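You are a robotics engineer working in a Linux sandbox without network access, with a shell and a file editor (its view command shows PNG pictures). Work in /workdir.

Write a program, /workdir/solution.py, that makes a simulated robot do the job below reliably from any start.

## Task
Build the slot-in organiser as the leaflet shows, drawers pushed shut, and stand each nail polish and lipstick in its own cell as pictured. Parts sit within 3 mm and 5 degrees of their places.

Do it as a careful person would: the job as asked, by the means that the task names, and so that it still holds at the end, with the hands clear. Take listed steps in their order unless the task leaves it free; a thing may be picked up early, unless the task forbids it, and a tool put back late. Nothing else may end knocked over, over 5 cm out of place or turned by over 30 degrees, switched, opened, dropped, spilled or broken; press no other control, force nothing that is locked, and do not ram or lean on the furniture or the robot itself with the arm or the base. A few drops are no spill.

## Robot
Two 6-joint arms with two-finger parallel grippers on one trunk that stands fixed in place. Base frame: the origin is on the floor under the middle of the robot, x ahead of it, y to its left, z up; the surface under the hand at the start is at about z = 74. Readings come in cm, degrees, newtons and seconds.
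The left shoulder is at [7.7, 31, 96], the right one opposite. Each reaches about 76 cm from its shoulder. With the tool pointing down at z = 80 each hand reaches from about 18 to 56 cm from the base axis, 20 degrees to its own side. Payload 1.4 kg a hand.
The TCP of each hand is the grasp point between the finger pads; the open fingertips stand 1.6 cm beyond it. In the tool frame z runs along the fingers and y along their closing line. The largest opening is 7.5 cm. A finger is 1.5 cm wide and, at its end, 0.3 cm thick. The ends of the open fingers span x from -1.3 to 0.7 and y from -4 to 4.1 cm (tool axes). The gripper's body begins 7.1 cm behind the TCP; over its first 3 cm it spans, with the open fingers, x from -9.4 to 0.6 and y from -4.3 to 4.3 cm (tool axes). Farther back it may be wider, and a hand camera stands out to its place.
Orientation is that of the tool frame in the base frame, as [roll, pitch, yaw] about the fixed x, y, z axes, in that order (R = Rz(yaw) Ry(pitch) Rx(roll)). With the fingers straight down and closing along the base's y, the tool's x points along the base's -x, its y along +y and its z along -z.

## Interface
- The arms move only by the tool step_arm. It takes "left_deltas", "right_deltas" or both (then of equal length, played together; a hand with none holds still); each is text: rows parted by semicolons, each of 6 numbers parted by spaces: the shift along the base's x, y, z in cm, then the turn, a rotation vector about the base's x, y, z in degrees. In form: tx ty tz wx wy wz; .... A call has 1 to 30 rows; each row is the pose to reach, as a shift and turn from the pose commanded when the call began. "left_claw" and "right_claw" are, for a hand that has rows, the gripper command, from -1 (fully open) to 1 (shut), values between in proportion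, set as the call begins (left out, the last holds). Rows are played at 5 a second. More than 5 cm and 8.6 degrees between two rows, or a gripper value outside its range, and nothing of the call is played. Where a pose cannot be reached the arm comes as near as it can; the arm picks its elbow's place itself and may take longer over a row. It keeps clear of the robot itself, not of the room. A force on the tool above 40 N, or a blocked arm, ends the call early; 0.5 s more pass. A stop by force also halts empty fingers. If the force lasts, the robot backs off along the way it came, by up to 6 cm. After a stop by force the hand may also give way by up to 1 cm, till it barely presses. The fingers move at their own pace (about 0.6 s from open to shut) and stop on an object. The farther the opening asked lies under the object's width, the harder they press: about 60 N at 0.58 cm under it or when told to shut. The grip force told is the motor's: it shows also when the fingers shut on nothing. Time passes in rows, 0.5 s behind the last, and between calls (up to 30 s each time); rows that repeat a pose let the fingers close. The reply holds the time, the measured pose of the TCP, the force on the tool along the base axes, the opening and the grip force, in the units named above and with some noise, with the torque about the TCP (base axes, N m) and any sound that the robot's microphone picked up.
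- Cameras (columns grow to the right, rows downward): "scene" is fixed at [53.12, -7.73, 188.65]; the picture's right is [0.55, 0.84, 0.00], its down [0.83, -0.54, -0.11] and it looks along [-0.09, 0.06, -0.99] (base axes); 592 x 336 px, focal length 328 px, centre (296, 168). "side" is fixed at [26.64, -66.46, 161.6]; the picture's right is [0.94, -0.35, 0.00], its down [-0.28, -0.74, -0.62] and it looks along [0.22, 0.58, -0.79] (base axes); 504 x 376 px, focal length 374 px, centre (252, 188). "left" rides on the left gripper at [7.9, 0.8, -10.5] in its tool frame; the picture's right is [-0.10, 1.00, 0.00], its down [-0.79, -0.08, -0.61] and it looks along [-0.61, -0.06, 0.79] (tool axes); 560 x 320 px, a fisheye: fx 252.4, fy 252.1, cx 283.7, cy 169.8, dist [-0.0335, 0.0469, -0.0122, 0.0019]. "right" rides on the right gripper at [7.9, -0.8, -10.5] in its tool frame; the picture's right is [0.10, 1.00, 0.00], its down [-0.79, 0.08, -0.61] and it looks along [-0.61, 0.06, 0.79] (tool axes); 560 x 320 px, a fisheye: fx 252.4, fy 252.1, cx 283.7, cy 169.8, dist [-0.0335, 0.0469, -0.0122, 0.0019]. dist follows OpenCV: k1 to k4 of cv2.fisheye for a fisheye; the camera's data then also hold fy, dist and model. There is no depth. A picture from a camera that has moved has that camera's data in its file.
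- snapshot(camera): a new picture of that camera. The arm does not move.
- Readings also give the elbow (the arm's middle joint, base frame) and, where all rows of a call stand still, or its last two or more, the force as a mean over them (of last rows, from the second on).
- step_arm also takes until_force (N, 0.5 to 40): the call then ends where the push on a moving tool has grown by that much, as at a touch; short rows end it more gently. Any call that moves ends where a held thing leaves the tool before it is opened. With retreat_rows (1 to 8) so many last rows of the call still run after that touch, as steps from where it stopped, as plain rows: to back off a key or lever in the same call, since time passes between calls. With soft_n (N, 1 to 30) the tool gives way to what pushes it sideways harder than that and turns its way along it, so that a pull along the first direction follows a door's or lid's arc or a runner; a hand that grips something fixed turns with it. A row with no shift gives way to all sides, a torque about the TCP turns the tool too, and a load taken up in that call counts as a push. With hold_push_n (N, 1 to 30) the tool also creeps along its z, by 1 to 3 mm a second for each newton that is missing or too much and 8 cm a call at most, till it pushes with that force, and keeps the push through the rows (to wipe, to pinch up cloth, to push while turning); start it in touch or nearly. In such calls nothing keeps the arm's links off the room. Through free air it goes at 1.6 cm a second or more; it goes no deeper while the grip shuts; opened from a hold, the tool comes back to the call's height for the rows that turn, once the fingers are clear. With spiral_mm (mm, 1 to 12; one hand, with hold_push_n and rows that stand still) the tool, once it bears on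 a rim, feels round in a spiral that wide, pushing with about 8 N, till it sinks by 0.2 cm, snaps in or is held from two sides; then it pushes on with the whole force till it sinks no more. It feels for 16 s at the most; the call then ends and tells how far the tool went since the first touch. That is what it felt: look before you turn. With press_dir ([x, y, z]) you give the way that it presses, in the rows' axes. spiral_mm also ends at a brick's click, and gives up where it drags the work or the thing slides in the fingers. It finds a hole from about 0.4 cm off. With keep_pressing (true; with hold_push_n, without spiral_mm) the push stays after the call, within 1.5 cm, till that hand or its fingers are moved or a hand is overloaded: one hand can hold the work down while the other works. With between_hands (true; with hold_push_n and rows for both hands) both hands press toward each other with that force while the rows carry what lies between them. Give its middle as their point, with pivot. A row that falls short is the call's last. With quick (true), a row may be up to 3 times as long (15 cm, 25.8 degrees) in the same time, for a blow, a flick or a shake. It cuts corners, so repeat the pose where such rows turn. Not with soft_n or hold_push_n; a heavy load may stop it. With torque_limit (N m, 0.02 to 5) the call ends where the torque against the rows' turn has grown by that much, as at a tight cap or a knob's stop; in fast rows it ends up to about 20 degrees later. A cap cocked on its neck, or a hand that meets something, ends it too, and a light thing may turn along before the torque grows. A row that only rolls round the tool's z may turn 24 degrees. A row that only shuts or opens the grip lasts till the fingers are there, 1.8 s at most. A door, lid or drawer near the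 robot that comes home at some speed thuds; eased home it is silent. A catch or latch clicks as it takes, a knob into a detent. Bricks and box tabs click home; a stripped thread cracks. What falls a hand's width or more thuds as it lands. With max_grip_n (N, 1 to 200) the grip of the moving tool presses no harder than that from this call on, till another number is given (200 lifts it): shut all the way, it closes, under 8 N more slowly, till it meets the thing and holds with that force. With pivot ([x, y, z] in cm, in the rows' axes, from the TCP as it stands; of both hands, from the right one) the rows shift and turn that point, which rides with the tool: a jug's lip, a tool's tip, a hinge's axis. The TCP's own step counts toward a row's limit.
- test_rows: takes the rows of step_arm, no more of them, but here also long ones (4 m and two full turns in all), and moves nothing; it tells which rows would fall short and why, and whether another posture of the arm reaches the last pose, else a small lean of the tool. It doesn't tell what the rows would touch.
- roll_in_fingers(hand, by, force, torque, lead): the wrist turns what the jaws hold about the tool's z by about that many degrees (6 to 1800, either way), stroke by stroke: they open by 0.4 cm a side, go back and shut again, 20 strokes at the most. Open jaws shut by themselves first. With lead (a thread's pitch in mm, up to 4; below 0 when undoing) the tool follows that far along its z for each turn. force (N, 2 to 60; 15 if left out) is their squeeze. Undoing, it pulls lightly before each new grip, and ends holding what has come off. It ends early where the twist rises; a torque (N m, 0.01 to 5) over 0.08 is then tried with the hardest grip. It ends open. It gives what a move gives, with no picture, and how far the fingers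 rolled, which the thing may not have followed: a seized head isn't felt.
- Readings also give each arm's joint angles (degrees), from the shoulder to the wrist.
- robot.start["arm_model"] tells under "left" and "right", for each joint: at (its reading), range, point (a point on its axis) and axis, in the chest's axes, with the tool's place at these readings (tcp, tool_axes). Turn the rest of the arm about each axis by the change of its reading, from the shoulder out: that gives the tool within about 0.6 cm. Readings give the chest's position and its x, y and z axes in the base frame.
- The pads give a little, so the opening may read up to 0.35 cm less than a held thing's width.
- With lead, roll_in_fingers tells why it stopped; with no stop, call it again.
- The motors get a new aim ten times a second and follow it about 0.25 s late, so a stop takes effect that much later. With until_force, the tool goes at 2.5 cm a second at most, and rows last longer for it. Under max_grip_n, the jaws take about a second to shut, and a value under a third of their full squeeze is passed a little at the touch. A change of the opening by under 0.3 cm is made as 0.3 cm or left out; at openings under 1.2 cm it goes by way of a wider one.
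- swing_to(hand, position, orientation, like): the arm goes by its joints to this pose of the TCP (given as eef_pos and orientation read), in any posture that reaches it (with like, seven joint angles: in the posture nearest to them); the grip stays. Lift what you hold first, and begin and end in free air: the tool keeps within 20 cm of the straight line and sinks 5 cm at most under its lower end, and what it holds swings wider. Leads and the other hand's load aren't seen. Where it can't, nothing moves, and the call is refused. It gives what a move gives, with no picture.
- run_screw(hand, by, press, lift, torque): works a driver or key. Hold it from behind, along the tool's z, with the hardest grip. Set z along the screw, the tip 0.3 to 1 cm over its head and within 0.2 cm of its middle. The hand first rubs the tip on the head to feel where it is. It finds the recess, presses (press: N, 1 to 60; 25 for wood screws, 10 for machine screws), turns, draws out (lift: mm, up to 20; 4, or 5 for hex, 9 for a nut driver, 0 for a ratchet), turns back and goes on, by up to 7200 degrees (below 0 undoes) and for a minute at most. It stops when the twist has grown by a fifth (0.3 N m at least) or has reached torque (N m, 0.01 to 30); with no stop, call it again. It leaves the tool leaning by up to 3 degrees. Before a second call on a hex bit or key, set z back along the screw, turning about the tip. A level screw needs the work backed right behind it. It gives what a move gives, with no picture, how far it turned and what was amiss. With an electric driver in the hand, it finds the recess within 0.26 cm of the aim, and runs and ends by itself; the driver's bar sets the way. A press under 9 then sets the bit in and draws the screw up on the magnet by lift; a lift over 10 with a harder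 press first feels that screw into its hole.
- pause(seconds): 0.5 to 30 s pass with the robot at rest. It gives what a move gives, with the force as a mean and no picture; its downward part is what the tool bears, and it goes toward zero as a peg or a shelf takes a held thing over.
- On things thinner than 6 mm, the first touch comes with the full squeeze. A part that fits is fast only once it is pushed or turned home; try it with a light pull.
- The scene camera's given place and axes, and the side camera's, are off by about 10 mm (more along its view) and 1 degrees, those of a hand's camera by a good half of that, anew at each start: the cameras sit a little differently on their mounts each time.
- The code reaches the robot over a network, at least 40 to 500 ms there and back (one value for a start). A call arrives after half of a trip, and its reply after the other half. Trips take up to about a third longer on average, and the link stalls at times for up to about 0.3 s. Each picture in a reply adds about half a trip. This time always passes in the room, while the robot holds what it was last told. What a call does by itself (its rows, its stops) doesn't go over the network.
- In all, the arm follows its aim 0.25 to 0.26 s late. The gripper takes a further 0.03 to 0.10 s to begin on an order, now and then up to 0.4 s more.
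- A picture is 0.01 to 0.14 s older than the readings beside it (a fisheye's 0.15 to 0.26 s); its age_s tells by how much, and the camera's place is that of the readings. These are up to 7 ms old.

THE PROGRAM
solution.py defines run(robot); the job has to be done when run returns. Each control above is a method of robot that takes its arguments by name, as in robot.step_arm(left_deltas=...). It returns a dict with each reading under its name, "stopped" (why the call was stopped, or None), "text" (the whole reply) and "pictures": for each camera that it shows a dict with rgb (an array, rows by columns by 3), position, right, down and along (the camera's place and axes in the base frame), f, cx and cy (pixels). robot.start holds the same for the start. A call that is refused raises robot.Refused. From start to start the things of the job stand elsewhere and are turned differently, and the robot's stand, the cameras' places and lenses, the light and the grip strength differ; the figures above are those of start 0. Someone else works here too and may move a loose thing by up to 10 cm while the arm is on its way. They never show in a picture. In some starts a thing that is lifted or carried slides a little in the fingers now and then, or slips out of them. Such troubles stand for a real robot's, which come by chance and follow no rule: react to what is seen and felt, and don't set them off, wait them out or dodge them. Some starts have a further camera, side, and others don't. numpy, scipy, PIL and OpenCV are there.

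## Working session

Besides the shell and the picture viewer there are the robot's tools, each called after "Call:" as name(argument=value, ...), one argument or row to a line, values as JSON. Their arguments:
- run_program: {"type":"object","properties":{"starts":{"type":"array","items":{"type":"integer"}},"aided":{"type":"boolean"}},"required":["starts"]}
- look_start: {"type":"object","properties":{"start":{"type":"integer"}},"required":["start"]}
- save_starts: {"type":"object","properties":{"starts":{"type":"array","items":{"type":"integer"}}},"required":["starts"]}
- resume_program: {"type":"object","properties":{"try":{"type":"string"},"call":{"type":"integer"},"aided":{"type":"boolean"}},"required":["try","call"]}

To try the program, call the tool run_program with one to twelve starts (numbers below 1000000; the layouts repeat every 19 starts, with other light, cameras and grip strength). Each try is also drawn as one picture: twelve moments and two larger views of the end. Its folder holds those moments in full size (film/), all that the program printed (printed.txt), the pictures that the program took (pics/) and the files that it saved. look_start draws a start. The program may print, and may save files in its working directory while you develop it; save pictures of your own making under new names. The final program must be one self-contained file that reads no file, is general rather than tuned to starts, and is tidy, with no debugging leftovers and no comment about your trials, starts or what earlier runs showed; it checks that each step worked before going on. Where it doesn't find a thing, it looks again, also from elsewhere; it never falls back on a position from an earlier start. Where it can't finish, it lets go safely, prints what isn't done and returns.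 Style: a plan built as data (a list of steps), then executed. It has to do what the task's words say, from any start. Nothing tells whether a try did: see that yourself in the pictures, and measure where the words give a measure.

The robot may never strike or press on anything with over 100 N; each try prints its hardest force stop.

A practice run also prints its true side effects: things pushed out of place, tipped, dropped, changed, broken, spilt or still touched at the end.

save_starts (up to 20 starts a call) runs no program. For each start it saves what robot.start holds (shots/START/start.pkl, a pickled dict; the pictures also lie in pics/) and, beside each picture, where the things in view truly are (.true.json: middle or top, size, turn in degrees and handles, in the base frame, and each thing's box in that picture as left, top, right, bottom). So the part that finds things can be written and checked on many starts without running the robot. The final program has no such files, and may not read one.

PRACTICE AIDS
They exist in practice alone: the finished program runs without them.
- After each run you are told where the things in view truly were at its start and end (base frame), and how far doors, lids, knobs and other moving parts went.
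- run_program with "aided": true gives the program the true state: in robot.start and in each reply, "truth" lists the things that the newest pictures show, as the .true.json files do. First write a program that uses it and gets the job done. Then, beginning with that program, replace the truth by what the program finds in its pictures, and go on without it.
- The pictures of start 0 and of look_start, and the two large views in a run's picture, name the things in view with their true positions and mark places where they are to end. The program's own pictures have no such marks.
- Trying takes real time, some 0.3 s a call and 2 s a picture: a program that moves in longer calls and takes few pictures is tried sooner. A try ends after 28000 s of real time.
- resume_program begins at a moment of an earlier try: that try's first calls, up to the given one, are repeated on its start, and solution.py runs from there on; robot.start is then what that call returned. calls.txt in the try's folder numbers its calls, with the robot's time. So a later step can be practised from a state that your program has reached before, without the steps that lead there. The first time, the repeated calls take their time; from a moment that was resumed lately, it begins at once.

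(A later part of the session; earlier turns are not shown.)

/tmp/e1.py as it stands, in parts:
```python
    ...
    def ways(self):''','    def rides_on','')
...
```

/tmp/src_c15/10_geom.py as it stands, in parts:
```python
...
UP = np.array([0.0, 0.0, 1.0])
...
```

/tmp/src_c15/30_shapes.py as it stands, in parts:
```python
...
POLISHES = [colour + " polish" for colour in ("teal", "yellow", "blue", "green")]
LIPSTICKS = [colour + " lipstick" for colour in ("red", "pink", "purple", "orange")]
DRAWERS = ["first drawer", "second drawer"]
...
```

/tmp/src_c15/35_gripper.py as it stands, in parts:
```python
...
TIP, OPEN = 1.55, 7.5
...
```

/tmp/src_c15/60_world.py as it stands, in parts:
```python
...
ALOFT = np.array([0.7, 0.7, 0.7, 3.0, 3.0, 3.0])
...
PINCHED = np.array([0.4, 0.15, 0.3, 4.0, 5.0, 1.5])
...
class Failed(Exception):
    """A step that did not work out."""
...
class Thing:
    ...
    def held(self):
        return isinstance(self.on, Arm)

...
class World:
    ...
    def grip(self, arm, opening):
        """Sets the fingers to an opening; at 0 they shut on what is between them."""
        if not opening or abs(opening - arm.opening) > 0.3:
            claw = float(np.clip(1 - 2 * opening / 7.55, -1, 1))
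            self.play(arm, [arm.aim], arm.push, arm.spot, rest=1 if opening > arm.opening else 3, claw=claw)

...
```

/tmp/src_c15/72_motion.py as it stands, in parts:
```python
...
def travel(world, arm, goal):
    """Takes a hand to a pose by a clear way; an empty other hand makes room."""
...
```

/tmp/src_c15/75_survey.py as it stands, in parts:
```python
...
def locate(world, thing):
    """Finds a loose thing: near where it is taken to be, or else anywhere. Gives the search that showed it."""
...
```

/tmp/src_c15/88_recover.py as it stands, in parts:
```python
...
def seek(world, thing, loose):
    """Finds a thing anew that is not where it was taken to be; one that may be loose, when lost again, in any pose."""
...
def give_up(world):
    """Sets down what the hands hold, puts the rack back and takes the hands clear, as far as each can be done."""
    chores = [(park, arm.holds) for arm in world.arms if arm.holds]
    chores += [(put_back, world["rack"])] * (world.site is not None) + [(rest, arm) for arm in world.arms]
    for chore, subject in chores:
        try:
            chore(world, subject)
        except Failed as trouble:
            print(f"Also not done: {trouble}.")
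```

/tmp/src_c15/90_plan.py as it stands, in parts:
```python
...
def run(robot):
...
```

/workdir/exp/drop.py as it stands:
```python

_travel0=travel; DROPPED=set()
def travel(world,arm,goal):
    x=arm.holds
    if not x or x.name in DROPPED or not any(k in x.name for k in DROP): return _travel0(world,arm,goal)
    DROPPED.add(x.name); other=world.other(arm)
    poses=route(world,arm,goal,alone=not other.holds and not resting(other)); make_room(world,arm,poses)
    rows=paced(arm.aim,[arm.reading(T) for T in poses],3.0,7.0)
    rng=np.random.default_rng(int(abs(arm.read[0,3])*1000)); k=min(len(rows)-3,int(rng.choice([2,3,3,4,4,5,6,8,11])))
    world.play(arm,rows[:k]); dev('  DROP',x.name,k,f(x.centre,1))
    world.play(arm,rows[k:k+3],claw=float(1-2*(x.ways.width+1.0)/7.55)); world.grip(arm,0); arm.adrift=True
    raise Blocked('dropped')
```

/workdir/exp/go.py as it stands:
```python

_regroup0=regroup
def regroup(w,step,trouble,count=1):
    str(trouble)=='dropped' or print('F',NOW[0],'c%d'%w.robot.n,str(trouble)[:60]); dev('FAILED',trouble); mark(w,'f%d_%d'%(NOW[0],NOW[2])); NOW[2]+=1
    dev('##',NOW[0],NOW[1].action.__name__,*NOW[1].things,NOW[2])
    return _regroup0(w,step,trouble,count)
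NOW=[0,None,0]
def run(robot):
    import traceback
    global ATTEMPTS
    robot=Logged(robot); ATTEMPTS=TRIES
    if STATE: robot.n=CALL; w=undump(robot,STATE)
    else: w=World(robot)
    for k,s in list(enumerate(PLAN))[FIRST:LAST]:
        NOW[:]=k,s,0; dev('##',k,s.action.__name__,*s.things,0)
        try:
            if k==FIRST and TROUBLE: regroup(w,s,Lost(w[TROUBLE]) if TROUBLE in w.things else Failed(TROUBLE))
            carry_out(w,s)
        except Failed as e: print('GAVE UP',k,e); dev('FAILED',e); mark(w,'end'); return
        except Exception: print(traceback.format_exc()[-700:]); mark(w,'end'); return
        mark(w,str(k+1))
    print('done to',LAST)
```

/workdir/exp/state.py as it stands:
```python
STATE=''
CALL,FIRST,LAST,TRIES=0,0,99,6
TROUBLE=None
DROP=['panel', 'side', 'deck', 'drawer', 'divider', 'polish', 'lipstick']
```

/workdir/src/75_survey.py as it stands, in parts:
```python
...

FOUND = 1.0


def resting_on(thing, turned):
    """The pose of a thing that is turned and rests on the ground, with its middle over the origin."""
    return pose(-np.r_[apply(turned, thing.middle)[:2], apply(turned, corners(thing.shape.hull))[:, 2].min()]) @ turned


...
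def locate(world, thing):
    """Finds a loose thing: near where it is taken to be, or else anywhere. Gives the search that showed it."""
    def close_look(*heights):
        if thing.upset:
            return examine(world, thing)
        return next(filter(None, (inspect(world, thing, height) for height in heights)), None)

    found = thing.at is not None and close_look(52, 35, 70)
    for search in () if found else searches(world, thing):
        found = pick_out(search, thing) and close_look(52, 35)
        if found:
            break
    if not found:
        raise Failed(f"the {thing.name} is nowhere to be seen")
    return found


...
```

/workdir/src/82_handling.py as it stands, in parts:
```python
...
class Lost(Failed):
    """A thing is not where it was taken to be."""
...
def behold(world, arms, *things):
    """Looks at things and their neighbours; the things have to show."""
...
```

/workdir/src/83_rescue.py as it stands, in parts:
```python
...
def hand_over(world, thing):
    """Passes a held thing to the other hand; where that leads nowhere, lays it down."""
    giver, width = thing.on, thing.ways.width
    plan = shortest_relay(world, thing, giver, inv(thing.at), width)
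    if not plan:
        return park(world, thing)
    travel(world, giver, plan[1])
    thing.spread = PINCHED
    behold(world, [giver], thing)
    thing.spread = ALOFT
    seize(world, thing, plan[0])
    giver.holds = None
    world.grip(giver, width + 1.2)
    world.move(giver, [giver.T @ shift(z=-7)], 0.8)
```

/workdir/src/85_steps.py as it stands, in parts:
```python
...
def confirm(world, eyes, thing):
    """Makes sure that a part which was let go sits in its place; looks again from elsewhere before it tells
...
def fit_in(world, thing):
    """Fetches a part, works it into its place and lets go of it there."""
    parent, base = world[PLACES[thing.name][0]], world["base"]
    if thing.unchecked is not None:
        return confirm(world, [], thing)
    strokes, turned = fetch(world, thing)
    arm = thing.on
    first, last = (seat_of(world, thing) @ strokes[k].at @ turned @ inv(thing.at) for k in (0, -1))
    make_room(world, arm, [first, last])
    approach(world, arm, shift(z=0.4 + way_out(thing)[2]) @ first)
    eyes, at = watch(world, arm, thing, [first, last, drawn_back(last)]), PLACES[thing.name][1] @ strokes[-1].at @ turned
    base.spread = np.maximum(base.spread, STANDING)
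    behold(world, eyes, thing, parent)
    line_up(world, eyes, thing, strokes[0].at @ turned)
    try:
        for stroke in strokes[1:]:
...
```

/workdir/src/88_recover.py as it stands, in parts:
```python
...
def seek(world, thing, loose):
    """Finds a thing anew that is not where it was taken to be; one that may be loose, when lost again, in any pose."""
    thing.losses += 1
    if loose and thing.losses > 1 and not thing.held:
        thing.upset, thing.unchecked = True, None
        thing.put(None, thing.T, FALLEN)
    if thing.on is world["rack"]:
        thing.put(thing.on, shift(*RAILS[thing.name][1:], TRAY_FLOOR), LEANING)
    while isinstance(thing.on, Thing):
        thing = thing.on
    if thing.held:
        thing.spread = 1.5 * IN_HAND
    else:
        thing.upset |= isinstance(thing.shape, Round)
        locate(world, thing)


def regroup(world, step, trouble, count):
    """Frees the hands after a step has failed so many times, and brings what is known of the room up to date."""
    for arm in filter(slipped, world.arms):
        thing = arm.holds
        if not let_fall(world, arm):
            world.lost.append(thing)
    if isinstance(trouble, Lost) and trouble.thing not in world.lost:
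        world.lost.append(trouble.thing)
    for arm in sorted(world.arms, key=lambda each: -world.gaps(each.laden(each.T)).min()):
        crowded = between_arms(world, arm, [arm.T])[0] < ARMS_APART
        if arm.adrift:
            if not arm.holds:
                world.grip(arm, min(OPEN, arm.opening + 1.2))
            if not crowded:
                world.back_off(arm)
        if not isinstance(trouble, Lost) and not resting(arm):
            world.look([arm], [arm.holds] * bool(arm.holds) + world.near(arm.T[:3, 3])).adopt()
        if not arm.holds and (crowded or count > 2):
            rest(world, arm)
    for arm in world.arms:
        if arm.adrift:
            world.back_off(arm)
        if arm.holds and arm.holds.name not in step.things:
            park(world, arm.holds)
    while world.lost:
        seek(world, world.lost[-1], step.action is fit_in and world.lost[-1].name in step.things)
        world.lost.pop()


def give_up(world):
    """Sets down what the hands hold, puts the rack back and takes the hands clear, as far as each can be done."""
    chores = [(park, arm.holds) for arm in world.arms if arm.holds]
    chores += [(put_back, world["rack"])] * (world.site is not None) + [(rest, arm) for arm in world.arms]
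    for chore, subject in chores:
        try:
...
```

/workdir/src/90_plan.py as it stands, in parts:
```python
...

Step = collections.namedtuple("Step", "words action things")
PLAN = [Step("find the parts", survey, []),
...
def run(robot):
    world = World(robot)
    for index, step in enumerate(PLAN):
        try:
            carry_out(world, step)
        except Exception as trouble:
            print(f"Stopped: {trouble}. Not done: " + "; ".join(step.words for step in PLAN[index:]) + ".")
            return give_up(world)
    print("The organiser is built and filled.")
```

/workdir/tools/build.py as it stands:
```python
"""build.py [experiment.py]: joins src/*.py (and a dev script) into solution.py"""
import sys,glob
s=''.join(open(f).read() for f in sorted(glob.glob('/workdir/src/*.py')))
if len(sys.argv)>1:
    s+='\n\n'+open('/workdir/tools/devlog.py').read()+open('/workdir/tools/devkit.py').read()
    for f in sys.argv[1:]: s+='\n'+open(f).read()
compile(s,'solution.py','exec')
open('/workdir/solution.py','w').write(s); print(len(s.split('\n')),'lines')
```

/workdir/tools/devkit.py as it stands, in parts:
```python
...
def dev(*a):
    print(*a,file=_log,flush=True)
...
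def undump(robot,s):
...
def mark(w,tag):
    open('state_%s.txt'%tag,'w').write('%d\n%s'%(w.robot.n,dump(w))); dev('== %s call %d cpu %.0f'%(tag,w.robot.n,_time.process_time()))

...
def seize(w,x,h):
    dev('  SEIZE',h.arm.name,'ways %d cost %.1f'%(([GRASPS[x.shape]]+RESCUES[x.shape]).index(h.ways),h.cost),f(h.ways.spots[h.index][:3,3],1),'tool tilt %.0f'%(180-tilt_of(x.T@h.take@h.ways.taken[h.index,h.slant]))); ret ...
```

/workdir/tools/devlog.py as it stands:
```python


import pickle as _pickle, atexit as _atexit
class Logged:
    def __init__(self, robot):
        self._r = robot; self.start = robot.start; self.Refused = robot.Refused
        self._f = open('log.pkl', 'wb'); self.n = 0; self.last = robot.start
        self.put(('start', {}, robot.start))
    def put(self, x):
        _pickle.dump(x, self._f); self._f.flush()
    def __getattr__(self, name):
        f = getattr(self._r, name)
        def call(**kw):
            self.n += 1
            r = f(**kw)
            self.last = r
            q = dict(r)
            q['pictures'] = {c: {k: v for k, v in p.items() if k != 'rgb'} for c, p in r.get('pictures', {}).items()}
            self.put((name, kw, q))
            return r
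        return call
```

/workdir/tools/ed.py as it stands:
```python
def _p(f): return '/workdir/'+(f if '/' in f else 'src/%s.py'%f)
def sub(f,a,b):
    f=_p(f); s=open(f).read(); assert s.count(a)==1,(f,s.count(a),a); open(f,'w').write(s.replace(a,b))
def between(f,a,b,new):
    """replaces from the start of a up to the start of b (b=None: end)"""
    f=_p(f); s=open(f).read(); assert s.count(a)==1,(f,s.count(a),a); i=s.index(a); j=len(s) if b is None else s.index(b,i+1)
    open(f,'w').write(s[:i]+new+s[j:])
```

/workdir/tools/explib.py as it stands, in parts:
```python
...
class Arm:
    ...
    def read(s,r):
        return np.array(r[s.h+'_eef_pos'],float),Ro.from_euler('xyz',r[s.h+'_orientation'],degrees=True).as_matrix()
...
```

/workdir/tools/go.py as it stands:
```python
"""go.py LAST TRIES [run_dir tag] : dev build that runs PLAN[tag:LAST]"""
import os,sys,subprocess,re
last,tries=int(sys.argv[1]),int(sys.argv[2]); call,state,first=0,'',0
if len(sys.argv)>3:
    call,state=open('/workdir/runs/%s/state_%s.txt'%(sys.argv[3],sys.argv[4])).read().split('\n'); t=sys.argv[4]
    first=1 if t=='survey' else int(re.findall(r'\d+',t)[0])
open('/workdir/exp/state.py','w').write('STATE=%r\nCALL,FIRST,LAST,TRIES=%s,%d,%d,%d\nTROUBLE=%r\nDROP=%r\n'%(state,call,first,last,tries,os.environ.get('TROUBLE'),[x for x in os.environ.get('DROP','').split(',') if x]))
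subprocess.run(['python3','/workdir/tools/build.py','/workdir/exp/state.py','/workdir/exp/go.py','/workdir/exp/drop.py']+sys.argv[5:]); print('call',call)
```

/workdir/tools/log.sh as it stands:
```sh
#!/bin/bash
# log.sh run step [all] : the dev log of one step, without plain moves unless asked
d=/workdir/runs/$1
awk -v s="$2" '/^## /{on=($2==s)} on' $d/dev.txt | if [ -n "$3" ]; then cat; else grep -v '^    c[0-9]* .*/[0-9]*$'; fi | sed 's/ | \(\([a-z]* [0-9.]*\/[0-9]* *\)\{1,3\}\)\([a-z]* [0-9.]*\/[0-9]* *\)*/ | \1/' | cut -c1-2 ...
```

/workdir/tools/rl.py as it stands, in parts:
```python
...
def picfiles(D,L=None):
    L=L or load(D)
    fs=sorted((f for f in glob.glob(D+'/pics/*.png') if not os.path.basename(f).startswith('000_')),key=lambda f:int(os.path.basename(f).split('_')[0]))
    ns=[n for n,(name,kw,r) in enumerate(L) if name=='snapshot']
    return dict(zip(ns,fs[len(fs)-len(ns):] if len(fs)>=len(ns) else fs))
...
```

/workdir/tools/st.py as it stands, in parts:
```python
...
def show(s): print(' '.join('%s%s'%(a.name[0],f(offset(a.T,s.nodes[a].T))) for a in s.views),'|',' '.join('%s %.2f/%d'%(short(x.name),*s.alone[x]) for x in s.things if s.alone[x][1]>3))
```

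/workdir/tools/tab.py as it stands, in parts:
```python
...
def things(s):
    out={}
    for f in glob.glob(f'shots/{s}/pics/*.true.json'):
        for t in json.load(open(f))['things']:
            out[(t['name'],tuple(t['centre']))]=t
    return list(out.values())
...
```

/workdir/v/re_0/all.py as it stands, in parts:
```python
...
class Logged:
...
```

```bash
cd /workdir; tools/log.sh 035_start60 13 | sed -n 1,75p
```

```text
## 13 fit_in left divider 0
  SEIZE left ways 0 cost 3.7 [-2.1 0.0 1.9] tool tilt 16
  L648 0.2s l[0.17 0.03 0.07 -0.2 0.4 0.8] | lefdiv 0.84/40 rac 0.80/59 middiv 0.80/82 
     truth lefdiv err[-0.88 -0.20 0.06] yaw -88.9/-90 tilt 8.9/8
  L651 0.2s l[-0.02 0.04 0.10 0.1 0.1 0.1] | lefdiv 0.85/43 rac 0.79/60 middiv 0.66/98 
     truth lefdiv err[-0.95 -0.33 0.06] yaw -89.0/-90 tilt 9.3/8
  DROP left divider 4 [45.8 24.2 82.5]
FAILED dropped
== f13_0 call 657 cpu 151
## 13 fit_in left divider 1
  L660 0.2s l[-0.01 -0.14 0.00 -0.2 0.1 -0.1] | rigdiv 0.97/54 lefdiv 0.34/24 middiv 0.84/29 
     truth rigdiv err[-0.71 -0.26 0.10] yaw -89.1/-90 tilt 0.1/0 lefdiv err[-0.44 3.05 -0.23] yaw 77.3/-90 tilt 5.4/0
  L663 0.2s l[-0.02 0.39 -0.29 0.4 -0.2 0.1] | rigdiv 0.94/26 rac 0.81/62 middiv 0.58/30 
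     truth rigdiv err[-0.62 -0.18 0.10] yaw -89.1/-90 tilt 0.6/0
  facing left divider -101 0.95
  facing left divider -101 -0.11
  L665 0.2s l[0.32 -0.31 -0.32 -0.9 -0.7 0.4] | rac 0.80/56 middiv 0.85/50 rigdiv 0.96/42 
     truth middiv err[-0.85 -0.36 0.09] yaw -89.2/-90 tilt 2.2/9
  facing left divider -105 0.97
  facing left divider -105 0.69
  facing left divider -105 -0.11
  facing left divider -105 -0.11
  EXAMINED True lefdiv c[45.7 24.3 75.7] yaw -105 tilt 58 err[-0.9 -0.2 0.3] true yaw -106.0 tilt 57 z 74.8-76.7/[74.5, 76.4]
  SEIZE left ways 0 cost 1.9 [0.0 0.0 5.2] tool tilt 5
  L667 0.2s l[-0.56 0.38 0.04 -0.3 0.7 0.5] | oralip 1.00/42 rac 0.73/50 lefdiv 0.84/8 
     truth oralip err[-21.64 6.68 -0.00] yaw 0.0/162 tilt 0.0/0
  L670 0.2s l[-0.14 0.08 0.03 0.1 0.3 -0.2] | oralip 1.00/61 rac 0.71/55 lefdiv 0.77/15 
     truth oralip err[-21.66 6.67 -0.01] yaw 0.0/162 tilt 0.1/0
  DROP orange lipstick 3 [42.2 36.8 81.0]
FAILED dropped
== f13_1 call 676 cpu 158
## 13 fit_in left divider 2
  L679 0.2s l[-0.01 0.08 0.00 -0.3 0.0 0.3] | oralip 0.00/49 purlip 0.94/51 rac 0.63/41 
     truth oralip err[-21.98 10.12 0.03] yaw 56.1/162 tilt 0.2/0 purlip err[-27.65 14.84 -0.00] yaw -59.8/162 tilt 0.0/0
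  L679w 0.4s l[-0.01 0.08 -0.00 -0.2 0.1 0.3] | oralip 0.00/49 purlip 0.94/51 rac 0.63/41 
     truth oralip err[-21.98 10.12 0.03] yaw 56.1/162 tilt 0.2/0 purlip err[-27.65 14.85 -0.00] yaw -59.8/162 tilt 0.0/0
  L682 0.2s l[-0.64 0.77 -0.95 0.4 -0.1 0.3] | purlip 0.93/20 rac 0.89/40 lefdiv 0.89/19 
     truth purlip err[-27.58 14.82 -0.00] yaw -59.8/162 tilt 0.0/0
  facing orange lipstick -75 0.19
  facing orange lipstick -75 -0.23
  L684 0.0s l[-0.77 0.50 -0.22 -0.3 0.3 0.1] | purlip 0.89/47
     truth purlip err[-27.56 14.80 -0.00] yaw -59.8/162 tilt 0.0/0
  facing orange lipstick 109 0.20
  facing orange lipstick 109 0.18
  facing orange lipstick 108 -0.22
  facing orange lipstick 108 -0.20
  EXAMINED True oralip c[41.1 55.4 75.0] yaw 109 tilt 91 err[-22.8 26.4 -2.7] true yaw 162.0 tilt 0 z 73.4-76.6/[74.0, 81.4]
  SEIZE left ways 0 cost 16.3 [-2.1 0.0 1.9] tool tilt 53
  L686 0.2s l[-0.17 0.53 -0.54 0.9 -0.8 0.0] | lefdiv 0.68/79 rac 0.83/71 rigdiv 0.87/50 
     truth lefdiv err[-0.80 -0.09 0.24] yaw -104.9/-106 tilt 57.8/57
  L689 0.2s l[0.12 -0.06 0.04 0.0 -0.0 0.1] | lefdiv 0.61/95 rac 0.98/24 rigdiv 0.84/68 
     truth lefdiv err[-0.85 -0.07 0.19] yaw -104.9/-106 tilt 57.7/57
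  L691 0.2s l[0.09 -0.01 0.08 -0.0 0.1 0.2] | lefdiv 0.67/95 rac 0.98/24 middiv 0.97/79 
     truth lefdiv err[-0.85 -0.02 0.18] yaw -104.9/-106 tilt 57.8/57
  L695 0.2s l[-0.05 0.08 -0.05 0.1 -0.2 -0.1] | lefdiv 0.79/73 rac 0.98/25 middiv 0.96/79 
     truth lefdiv err[-0.63 -0.08 0.33] yaw -105.2/-107 tilt 57.7/58
  L699 0.3s l[-0.00 0.00 -0.02 -0.1 0.2 0.1] | lefdiv 0.72/44 rac 0.99/31 rigdiv 0.77/64 
     truth lefdiv err[-0.74 -0.11 0.22] yaw -105.6/-107 tilt 51.4/58
  HAND_OVER
  L705 0.2s l[-0.69 0.48 -0.65 -1.1 1.7 0.1] | lefdiv 0.62/24 dec 0.87/89 rigdiv 0.97/25 grip[-0.10 -0.16 0.11 -9.7 0.9 -0.2]
     truth lefdiv err[-0.47 0.16 0.11] yaw -172.3/4 tilt 89.0/98 dec err[-0.08 -0.36 0.05] yaw -108.1/-109 tilt 0.1/0
  L705w 0.4s l[-0.74 0.49 -0.73 -1.3 1.9 0.3] | lefdiv 0.55/21 dec 0.86/89 rigdiv 0.97/25 grip[0.18 -0.14 0.55 -9.5 1.0 -0.4]
     truth lefdiv err[-0.87 0.60 0.23] yaw -171.9/4 tilt 89.1/98 dec err[-0.06 -0.37 0.05] yaw -108.0/-109 tilt 0.1/0
  SEIZE right ways 2 cost 2.0 [3.2 0.0 1.1] tool tilt 91
  L708 0.2s r[-0.33 0.35 -0.38 -2.2 -2.7 4.2] | lefdiv 0.54/52 dec 0.87/69 londiv 0.94/15 grip[0.37 0.15 -0.15 0.7 0.0 0.5]
     truth lefdiv err[-0.77 0.03 0.25] yaw -172.0/4 tilt 89.5/98 dec err[-0.10 -0.35 0.07] yaw -108.1/-109 tilt 0.0/0
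  L708w 0.3s r[-0.32 0.36 -0.38 -2.2 -2.8 4.3] | lefdiv 0.66/43 dec 0.87/69 londiv 0.94/15 grip[-0.03 0.09 0.11 2.9 -0.0 0.5]
     truth lefdiv err[-0.51 0.33 -0.04] yaw -172.1/4 tilt 91.5/98 dec err[-0.09 -0.35 0.06] yaw -108.1/-109 tilt 0.0/0
FAILED the left divider is not where it was
== f13_2 call 708 cpu 165
## 13 fit_in left divider 3
  HAND_OVER
  L712 0.1s l[-0.13 -0.20 0.11 -0.7 -0.3 0.4] | lefdiv 0.63/24 dec 0.90/75 londiv 0.46/11  grip[-0.02 0.00 -0.00 -0.8 0.5 0.1]
     truth lefdiv err[-0.36 -0.35 -0.18] yaw 102.2/-77 tilt 97.9/100 pinlip err[-32.03 -15.44 0.50] yaw -0.0/162 tilt 0.1/0
  L712w 0.2s l[-0.12 -0.34 0.14 -1.0 -0.4 0.5] | lefdiv 0.66/23 dec 0.91/75 londiv 0.39/11  grip[-0.05 -0.00 0.02 -0.8 1.1 0.1]
```

```bash
cd /workdir; tools/log.sh 035_start60 13 | sed -n 76,140p | grep -v "truth" | cut -c1-170; cat tools/mont.py; cat tools/rl.py; ls runs/035_start60/pics | head -5; ls runs/035_start60/pics | wc -l
```

```text
  SEIZE right ways 2 cost 2.3 [3.2 0.0 1.1] tool tilt 82
  L714 0.1s r[0.14 0.22 -0.10 -0.1 0.1 0.6] | lefdiv 0.83/48  grip[0.23 0.35 0.21 0.1 -0.3 -2.6]
  L717 0.1s r[-0.18 0.09 0.03 -0.6 -0.0 0.0] | lefdiv 0.62/88  grip[-0.35 0.07 -0.04 -3.6 0.2 -0.0]
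  L717w 0.1s r[0.04 0.00 -0.62 -3.3 -0.1 0.2] | lefdiv 0.66/79  grip[0.09 -0.08 0.27 -1.9 -2.0 -0.1]
  HAND_OVER
  L724 0.1s r[0.00 0.00 0.00 -0.0 -0.0 0.0] | lefdiv 0.84/54  grip[0.00 0.00 -0.07 0.4 -1.0 0.1]
  SEIZE left ways 0 cost 2.9 [-2.1 0.0 1.9] tool tilt 71
  L726 0.2s l[0.04 0.09 0.04 0.3 -0.5 -0.4] | lefdiv 0.30/73 dec 0.88/114 pinlip 1.00/19 grip[0.49 -1.08 -0.06 0.8 -1.1 -5.2]
  L726w 0.3s l[0.08 0.12 0.05 0.3 -0.6 -0.4] | lefdiv 0.28/68 dec 0.87/114 pinlip 1.00/19 grip[0.28 -1.07 -0.07 0.7 -4.6 -4.3]
FAILED the left divider is not where it was
== f13_3 call 726 cpu 168
## 13 fit_in left divider 4
  HAND_OVER
  L729 0.1s r[-0.00 -0.00 -0.01 0.0 -0.0 -0.0] | lefdiv 0.96/73  grip[0.46 0.00 -0.04 -0.7 -1.0 -0.1]
  SEIZE left ways 0 cost 2.9 [-2.1 0.0 1.9] tool tilt 70
  L731 0.2s l[-0.02 0.11 0.02 0.1 0.1 0.3] | lefdiv 0.52/36 dec 0.87/107 pinlip 1.00/18 grip[0.16 -0.25 -0.05 1.3 0.4 2.1]
  L731w 0.2s l[0.01 0.24 0.05 0.2 0.0 0.6] | lefdiv 0.53/28 dec 0.88/107 pinlip 1.00/19 grip[-0.17 -0.40 0.12 0.2 -0.4 1.3]
FAILED the left divider is not where it was
== f13_4 call 731 cpu 169
## 13 fit_in left divider 5
  HAND_OVER
  L734 0.1s r[-0.00 0.00 -0.00 -0.0 -0.0 -0.0] | lefdiv 0.97/73  grip[0.01 0.00 0.00 0.0 -0.0 0.0]
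  SEIZE left ways 0 cost 2.9 [-2.1 0.0 1.9] tool tilt 70
  L736 0.2s l[-0.00 0.05 -0.01 0.0 -0.0 0.1] | lefdiv 0.48/32 dec 0.88/109 pinlip 0.97/19 grip[-0.06 -0.25 0.10 1.1 0.1 0.3]
  L736w 0.2s l[-0.06 0.15 -0.03 0.2 0.1 0.3] | lefdiv 0.50/35 dec 0.88/110 pinlip 0.97/19 grip[0.19 -0.40 0.02 1.3 1.7 1.7]
FAILED the left divider is not where it was
== end call 736 cpu 170
import sys,cv2,numpy as np
# usage: mont.py out scale cols rot files...
out,sc,cols,rot=sys.argv[1],float(sys.argv[2]),int(sys.argv[3]),int(sys.argv[4])
ims=[]
for f in sys.argv[5:]:
    im=cv2.imread(f)
    if im is None: continue
    if rot: im=im[::-1,::-1].copy()
    im=cv2.resize(im,None,fx=sc,fy=sc,interpolation=cv2.INTER_CUBIC if sc>1 else cv2.INTER_AREA)
    cv2.putText(im,f.split('/')[-1][:-4],(5,18),0,0.55,(0,255,255),2)
    ims.append(im)
H=max(i.shape[0] for i in ims);W=max(i.shape[1] for i in ims)
ims=[np.pad(i,((0,H-i.shape[0]),(0,W-i.shape[1]),(0,0))) for i in ims]
while len(ims)%cols: ims.append(ims[0]*0)
cv2.imwrite(out,np.vstack([np.hstack(ims[i:i+cols]) for i in range(0,len(ims),cols)]))
import pickle,cv2,json,numpy as np
def load(D):
    out=[];f=open(D+'/log.pkl','rb')
    while True:
        try: out.append(pickle.load(f))
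        except EOFError: break
    return out
def picdata(D,n,cam):
    d=json.load(open(f'{D}/pics/{n:03d}_{cam}.json')); d['rgb']=cv2.imread(f'{D}/pics/{n:03d}_{cam}.png')[:,:,::-1]
    return d
def plot(series,out,W=1500,h=170):
    ims=[]
    cols=[(200,0,0),(0,0,220),(0,150,0),(0,140,200),(150,0,150)]
    for name,ys in series:
        im=np.full((h,W,3),255,np.uint8); lo=min(np.nanmin(y) for y in ys); hi=max(np.nanmax(y) for y in ys)+1e-9
        if lo<0<hi: cv2.line(im,(0,int(h-8-(0-lo)/(hi-lo)*(h-16))),(W,int(h-8-(0-lo)/(hi-lo)*(h-16))),(200,200,200))
        for y,c in zip(ys,cols):
            pts=np.c_[np.linspace(60,W-10,len(y)),h-8-(np.array(y)-lo)/(hi-lo)*(h-16)].astype(np.int32)
            cv2.polylines(im,[pts],False,c,1,cv2.LINE_AA)
            for p in pts: cv2.circle(im,tuple(int(x) for x in p),2,c,-1)
        cv2.putText(im,'%.2f'%hi,(2,14),0,.45,(0,0,0));cv2.putText(im,'%.2f'%lo,(2,h-4),0,.45,(0,0,0));cv2.putText(im,name,(2,h//2),0,.5,(0,0,0)); im[-1]=0
        ims.append(im)
    cv2.imwrite(out,np.vstack(ims))
import glob,os
def picfiles(D,L=None):
    L=L or load(D)
    fs=sorted((f for f in glob.glob(D+'/pics/*.png') if not os.path.basename(f).startswith('000_')),key=lambda f:int(os.path.basename(f).split('_')[0]))
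    ns=[n for n,(name,kw,r) in enumerate(L) if name=='snapshot']
    return dict(zip(ns,fs[len(fs)-len(ns):] if len(fs)>=len(ns) else fs))
def getpic(D,L,n,files=None):
    files=files or picfiles(D,L)
    cam=L[n][1]['camera']; d=dict(L[n][2]['pictures'][cam]); d['rgb']=cv2.imread(files[n])[:,:,::-1]
    return d
def reading(L,n):
    while 'time_s' not in L[n][2]: n-=1
    return L[n][2]
000_left.json
000_left.png
000_right.json
000_right.png
000_scene.json
450
```

```bash
cd /workdir; cat > tools/pf.py <<'E'
"""pf.py run out scale cols n... : montage of the pictures of calls"""
import sys,subprocess; sys.path.insert(0,'/workdir/tools')
from rl import *
D='/workdir/runs/'+sys.argv[1]; F=picfiles(D)
subprocess.run(['python3','/workdir/tools/mont.py',*sys.argv[2:5],'1']+[F[int(n)] for n in sys.argv[5:]])
E
python3 tools/pf.py 035_start60 v/a.png 1.0 2 705 708 724 726 734 736; grep -n "def \|L%d" tools/devlog.py | head -40
```

```text
5:    def __init__(self, robot):
9:    def put(self, x):
11:    def __getattr__(self, name):
13:        def call(**kw):
```

View /workdir/v/a.png

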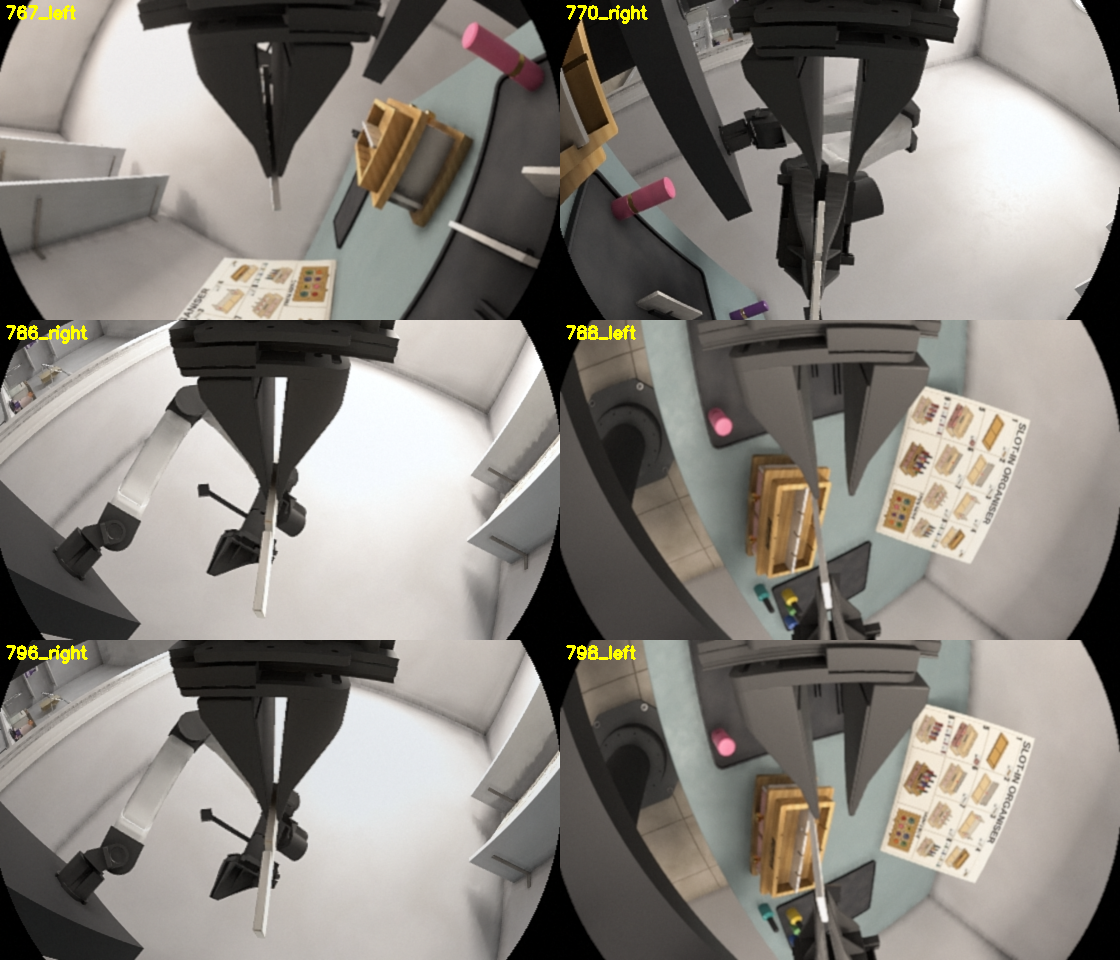

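```bash
cd /workdir; python3 - <<'E'
exec(open('tools/ed.py').read())
sub('83_rescue','''    travel(world, giver, plan[1])
    thing.spread = PINCHED
    behold(world, [giver], thing)
    thing.spread = ALOFT
    seize(world, thing, plan[0])
''','''    hold, offer = plan
    travel(world, giver, offer)
    thing.spread = PINCHED
    behold(world, [giver], thing)
    thing.spread = ALOFT
    world.grip(hold.arm, OPEN)
    try:
        seize(world, thing, hold)
    except Lost:
        thing.missed.append(hold.take @ hold.ways.held[hold.index])
        raise
''')
sub('75_survey','''FOUND = 1.0

''','''FOUND = 1.0


class Missing(Failed):
    """A thing that a search of the whole table did not show."""

''')
sub('75_survey','''        raise Failed(f"the {thing.name} is nowhere to be seen")''','''        raise Missing(f"the {thing.name} is nowhere to be seen")''')
sub('88_recover','''    while world.lost:
        seek(world, world.lost[-1], step.action is fit_in and world.lost[-1].name in step.things)
        world.lost.pop()
''','''    while world.lost:
        thing = world.lost[-1]
        try:
            seek(world, thing, step.action is fit_in and thing.name in step.things)
        except Missing:
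            if thing.name in step.things or not isinstance(thing.shape, Round):
                raise
            thing.at = None
        world.lost.pop()
''')
sub('88_recover','''    if loose and thing.losses > 1 and not thing.held:''','''    if loose and thing.losses > 1 and not thing.held and thing.at is not None:''')
sub('85_steps','''    if thing.unchecked is not None:
        return confirm(world, [], thing)
''','''    if thing.unchecked is not None:
        return confirm(world, [], thing)
    if thing.at is None:
        locate(world, thing)
''')
between('90_plan','Step = collections',None,'''# A step is vital if the later ones build on it.
Step = collections.namedtuple("Step", "words action things vital", defaults=[(), True])
PLAN = [Step("find the parts", survey),
        Step("choose where to build", choose_site),
        Step("set the base there", set_base, ["base"]),
        Step("draw the rack near", draw_near, ["rack"]),
        *[Step(f"slot in the {name}", fit_in, [name]) for name in ("back panel", "left side", "right side", "deck")],
        *[Step(words.format(name), action, [name]) for name in DRAWERS
          for words, action in (("slide in the {}", fit_in), ("push the {} shut", push_shut))],
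        *[Step(f"slot in the {place} divider", fit_in, [place + " divider"]) for place in ("long", "left", "right", "middle")],
        Step("put the rack back", put_back, ["rack"], vital=False),
        *[Step(f"stand the {name} in its cell", fit_in, [name], vital=False) for name in POLISHES + LIPSTICKS],
        Step("take the hands clear", stand_back)]
ATTEMPTS = 9


def carry_out(world, step, trouble):
    """Does one step; after a trouble it takes stock and tries again. Gives the last trouble if it does not work out."""
    count = 0
    while count < ATTEMPTS:
        try:
            if trouble:
                regroup(world, step, trouble, count)
            step.action(world, *map(world.things.get, step.things))
            return None
        except Exception as error:
            trouble = error
            count += 4 if isinstance(error, Missing) else 1
    return trouble


def run(robot):
    world, trouble, undone = World(robot), None, []
    for index, step in enumerate(PLAN):
        trouble = carry_out(world, step, trouble)
        if trouble:
            print(f"Could not {step.words}: {trouble}.")
            undone += PLAN[index:] if step.vital else [step]
            if step.vital:
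                give_up(world)
                break
    print("Not done: " + "; ".join(step.words for step in undone) + "." if undone else "The organiser is built and filled.")
''')
open('exp/go.py','w').write('''
_regroup0=regroup
def regroup(w,step,trouble,count=1):
    import traceback
    if not isinstance(trouble,Failed): print('BUG',''.join(traceback.format_exception(type(trouble),trouble,trouble.__traceback__))[-500:])
    str(trouble)=='dropped' or print('F',NOW[0],'c%d'%w.robot.n,str(trouble)[:60]); dev('FAILED',trouble); mark(w,'f%d_%d'%(NOW[0],NOW[2])); NOW[2]+=1
    dev('##',NOW[0],NOW[1].action.__name__,*NOW[1].things,NOW[2])
    return _regroup0(w,step,trouble,count)
NOW=[0,None,0]
def run(robot):
    global ATTEMPTS
    robot=Logged(robot); ATTEMPTS=TRIES; e=None
    if STATE: robot.n=CALL; w=undump(robot,STATE)
    else: w=World(robot)
    if TROUBLE: e=Lost(w[TROUBLE]) if TROUBLE in w.things else Failed(TROUBLE)
    for k,s in list(enumerate(PLAN))[FIRST:LAST]:
        NOW[:]=k,s,0; dev('##',k,s.action.__name__,*s.things,0)
        e=carry_out(w,s,e)
        if e:
            print('GAVE UP',k,e); dev('FAILED',e); mark(w,'end')
            if s.vital: return
        else: mark(w,str(k+1))
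    print('done to',LAST)
''')
E
cat tools/devkit.py | head -80; cat tools/final.py
```

```text
np.set_printoptions(precision=2,suppress=True,linewidth=190)
import time as _time, base64 as _b64, zlib as _zlib
_log=open('dev.txt','w')
def dev(*a):
    print(*a,file=_log,flush=True)
def overlay(fit,view,sc=2):
    im=cv2.resize(np.clip(view.what.rgb,0,255).astype(np.uint8)[:,:,::-1],None,fx=sc,fy=sc,interpolation=cv2.INTER_CUBIC)
    for e in fit.edges:
        if e.view is not view: continue
        d,s=e.nearest(0.8); px=view.what.project(apply(inv(view.T)@e.body.T,e.p))
        for q,dd,ss in zip(px,d,s):
            cv2.circle(im,tuple(np.rint(((q+.5)*sc-.5)*16).astype(int).tolist()),14,(0,200,0) if abs(dd)<1 and ss>.2 else (0,0,255),-1,cv2.LINE_AA,4)
    return im[::-1,::-1].copy() if view.what.fisheye else im
def short(n): return ''.join(x[:3] for x in n.split())
def f(v,p=2): return '['+' '.join('%.*f'%(p if i<3 else 1,x) for i,x in enumerate(np.ravel(v)))+']'
_fit0=Sight.fit
def _fit(self):
    t=_time.process_time(); _fit0(self); t=_time.process_time()-t; n=self.world.robot.n
    try:
        cv2.imwrite('L%04d%s.jpg'%(n,'w'*(self.wider>1)),np.vstack([overlay(self.last,v) for v in self.views.values()]),[1,85])
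    except Exception as e: dev('overlay',e)
    dev('  L%d%s %.1fs'%(n,'w'*(self.wider>1),t),' '.join('%s%s'%(a.name[0],f(offset(a.T,self.nodes[a].T))) for a in self.views),'|',' '.join('%s %.2f/%d'%(short(x.name),*self.alone[x]) for x in self.things if self.alone[x][1]>3),
        *[' grip'+f(offset(x.at,inv(self.nodes[x.on].T)@self.nodes[x].T)) for x in self.things if isinstance(x.on,Arm)])
    tr=truth_list(self.world.robot.last); out=[]
    for x in self.things[:2]:
        c=apply(self.nodes[x].T,x.middle); key=x.name.split()[-1].replace('side','side panel') if 'back' not in x.name else 'back'
        cand=[t for t in tr if key in t['name'] and 'centre' in t]
        if cand:
            t=min(cand,key=lambda t:np.linalg.norm(c-t['centre'])); T=self.nodes[x].T
            out.append('%s err%s yaw %.1f/%.0f tilt %.1f/%s'%(short(x.name),f(c-t['centre']),yaw_of(T),t.get('yaw',0),tilt_of(T),t.get('tilt')))
    if out: dev('     truth',' '.join(out))
    return self
Sight.fit=_fit
_work0=work_in
def work_in(world,arm,seat,turned,stroke):
    x=arm.holds
    try: _work0(world,arm,seat,turned,stroke)
    finally:
        P=inv(seat)@x.T@inv(turned); dev('   stroke spot',f(apply(P,stroke.spot)-stroke.spot),'want',f(apply(stroke.at,stroke.spot)-stroke.spot),'rot',f(rotvec(P[:3,:3]),1),'want',f(rotvec(stroke.at[:3,:3]),1))
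def truth_list(r):
    t=r.get('truth',[]); return t['things'] if isinstance(t,dict) else t
_send0=World._send
def _send(self,a,rows,claw):
    try: _send0(self,a,rows,claw)
    finally:
        r=self.robot.last
        extra=[l[:110] for l in r['text'].split('\n') if l and not l.startswith(('time_s','left_','right_','chest','left joints','right joints'))]
        dev('    c%d t%.0f %s n%d at%s off%s F%s w%.2f/%.0f'%(self.robot.n,r['time_s'],a.name[0],len(rows),f(a.read[:3,3],1),f(np.r_[a.read[:3,3]-a.aim[:3,3],rotvec(a.read[:3,:3]@a.aim[:3,:3].T)]),f(a.force,0),a.opening,a.squeeze),*extra)
World._send=_send
_find0=Search.find
def _find(self,thing,*a,**k):
    r=_find0(self,thing,*a,**k); dev('  find',thing.name,r and '%.2f %s yaw %.0f tilt %.0f'%(r[0],f(r[1][:3,3],1),yaw_of(r[1]),tilt_of(r[1]))); return r
Search.find=_find
_facing0=Search.facing
def _facing(self,thing,T):
    r=_facing0(self,thing,T); dev('  facing',thing.name,'%.0f %.2f'%(yaw_of(T),r)); return r
Search.facing=_facing
def dump(w):
    nm=lambda x:x and x.name
    d=dict(things={x.name:{k:(nm(v) if k=='on' else v) for k,v in x.__dict__.items() if k not in('shape','balls','weight','middle','ways')}|{'wi':([GRASPS.get(x.shape)]+RESCUES.get(x.shape,[])).index(x.ways)} for x in w.things.values()},
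       arms={a.name:{k:(nm(v) if k=='holds' else v) for k,v in a.__dict__.items() if k!='lens'} for a in w.arms},
       fx=[(x.shape.boxes,x.at) for x in w.fixtures],rest={k:v for k,v in w.__dict__.items() if k not in('robot','left','right','arms','things','fixtures','lost')},lost=[x.name for x in w.lost])
    return _b64.b64encode(_zlib.compress(_pickle.dumps(d))).decode()
WALL=66.
def undump(robot,s):
    d=_pickle.loads(_zlib.decompress(_b64.b64decode(s))); w=World.__new__(World); w.robot=robot; w.__dict__.update(d['rest'])
    w.things={n:Thing(n,sh) for n,sh in SHAPES.items()}; w.left,w.right=w.arms=[Arm.__new__(Arm),Arm.__new__(Arm)]
    by={**w.things,'left':w.left,'right':w.right,None:None}
    for n,v in d['things'].items():
        x=w.things[n]; x.__dict__.update(v,on=by[v['on']]); x.ways=([GRASPS.get(x.shape)]+RESCUES.get(x.shape,[]))[v.get('wi',0)]
    for n,v in d['arms'].items(): by[n].__dict__.update(v,holds=by[v['holds']]); by[n].__dict__.setdefault('wall',WALL if n=='left' else WALL-160)
    for a in w.arms:
        if 'error' in a.__dict__: a.looks,a.errors,a.adrift=a.seen_at[None],a.__dict__.pop('error')[None],False
    w.lost=[w.things[n] for n in d.get('lost',[])]
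    w.fixtures=[]
    for h,T in d['fx']: w.fixtures.append(Thing('fixture',Solid('white',list(np.reshape(h,(-1,2,3))),spacing=9))); w.fixtures[-1].put(None,T,np.zeros(6))
    return w
def mark(w,tag):
    open('state_%s.txt'%tag,'w').write('%d\n%s'%(w.robot.n,dump(w))); dev('== %s call %d cpu %.0f'%(tag,w.robot.n,_time.process_time()))
"""final.py run... : true offsets of the parts from their places, from the last truths of an aided run"""
import sys
runs=sys.argv[1:]
exec(open('/workdir/tools/st.py').read())
for run in runs:
    L=load('/workdir/runs/'+run); tag=sorted(int(os.path.basename(p)[6:-4]) for p in glob.glob('/workdir/runs/%s/state_[0-9]*.txt'%run))[-1]
    w=state(run,str(tag)); last={}
    for x in L:
        if len(x)>2 and isinstance(x[2],dict):
            for t in truth_list(x[2]):
                if 'centre' in t: last[t['name']]=t
    d=last['top deck']; D=flat(*d['centre'][:2],0,d['yaw'])
    if abs(wrap(d['yaw']-yaw_of(w['deck'].T)))>90: D=D@turn(z=180)
    out=[]
    for n in POLISHES+LIPSTICKS:
        t=last.get(n.replace(' polish',' nail polish'))
        if not t: out.append('%s (%+.0f,%+.0f)'%(n[:3],*10*(w[n].at[:3,3]-PLACES[n][1][:3,3])[:2])); continue
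        e=(apply(inv(D),t['centre'])-PLACES[n][1][:3,3])[:2]
        m=(w[n].at[:3,3]-PLACES[n][1][:3,3])[:2] if w[n].on else [9,9]
        out.append('%s %+.0f,%+.0f(%+.0f,%+.0f)'%(n[:3],*10*e,*10*np.array(m)))
    print(run,tag,' '.join(out))
```

```bash
cd /workdir; sed -i 's/        except Failed as trouble:\n            print(f"Also/XX/' src/88_recover.py; python3 - <<'E'
exec(open('tools/ed.py').read())
sub('88_recover','''        except Failed as trouble:
            print(f"Also''','''        except Exception as trouble:
            print(f"Also''')
E
grep -n "carry_out" tools/*.py exp/*.py; cat tools/mock.py | tail -30
```

```text
exp/go.py:18:        e=carry_out(w,s,e)
        B=np.vstack([arm.balls(arm.true(T),arm.opening) for T in readings]); who=min([(gaps_to_boxes(B,x.T,x.shape.boxes).min(),x.name,B[np.argmin(gaps_to_boxes(B,x.T,x.shape.boxes)),3]) for x in self.known()+self.fixtures if x.name!=self.target and not x.held]+[(trunk_gaps(B,B[:,3]).min()+.5,'trunk',0)])
        note('HAND %.1f %s r%.1f'%(g,*who[1:]))
    arm.aim=arm.read=readings[-1]; arm.joints=arm.solve(arm.read)[0]
    self.robot.n+=1; self.robot.t+=0.2*(len(readings)+rest)+0.8
def grip(self,arm,opening):
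    arm.opening=opening or (self.tw if self.target else 0)
    if not opening and NOW[0]=='push_shut': arm.opening=0.0
class Seen:
    def adopt(s): return s
    def sure(s,*a,**k): return True
def look(self,arms,things,**k):
    self.robot.pics+=len(arms); NOW[2]=max(NOW[2],len(arms)); return Seen()
World.play,World.grip,World.look=play,grip,look
_reach=reach_for
def reach_for(world,arm,thing,ways,grip,*a,**k):
    world.target=thing.name; world.tw=ways.width; note('%s:%s'%(arm.name[0],short(thing.name))+'(%.0f)'%(180-tilt_of(thing.T@grip))*V,1); return _reach(world,arm,thing,ways,grip,*a,**k)
NOW=['',[],0]
def note(s,plain=0):
    if not plain: s='<%s@%s>'%(s,next(fr.name for fr in traceback.extract_stack()[::-1] if fr.name not in('note','play','move','glide','relax')))
    if s not in NOW[1] or plain: NOW[1].append(s)
for fn in files:
    w=undump(Rb(),open(fn).read().split('\n')[1]); out=[]; t0=time.process_time(); w.target=None; w.rack_home=w['rack'].T
    for k,s in list(enumerate(PLAN))[1:]:
        NOW[:]=s.action.__name__,[],0; t=time.process_time()
        try: s.action(w,*map(w.things.get,s.things))
        except Failed as e: out.append('FAILED %d %s %s %s'%(k,s.things,NOW[1],e)); open('/workdir/v/mock_fail.txt','w').write('0\n'+dump(w)); break
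        if s.action is choose_site: NOW[1].append('site(%.0f,%.0f|%.0f) pull %.1f'%(*w.site[:2,3],yaw_of(w.site),apart(w.rack_near,w.rack_home)[0]))
        if s.action is fit_in and NOW[2]<2: NOW[1].append('alone')
        if V or any(x[0] in '<sa' for x in NOW[1]) or len(NOW[1])>1: out.append('%d:'%k+' '.join(NOW[1])+(' %.0fs'%(time.process_time()-t) if V else ''))
    print(fn.split('/')[-2],'calls',w.robot.n,'pics',w.robot.pics,'t %.0f cpu %.0f'%(w.robot.t,time.process_time()-t0),' | '.join(out),flush=True)
```

```bash
cd /workdir; python3 tools/mock.py st/3/s.txt 2>&1 | tail -5; DROP=polish,lipstick python3 tools/go.py 99 9
```

```text
3 calls 282 pics 189 t 942 cpu 26 1:site(40,-6|-105) pull 0.0
3418 lines
call 0
```

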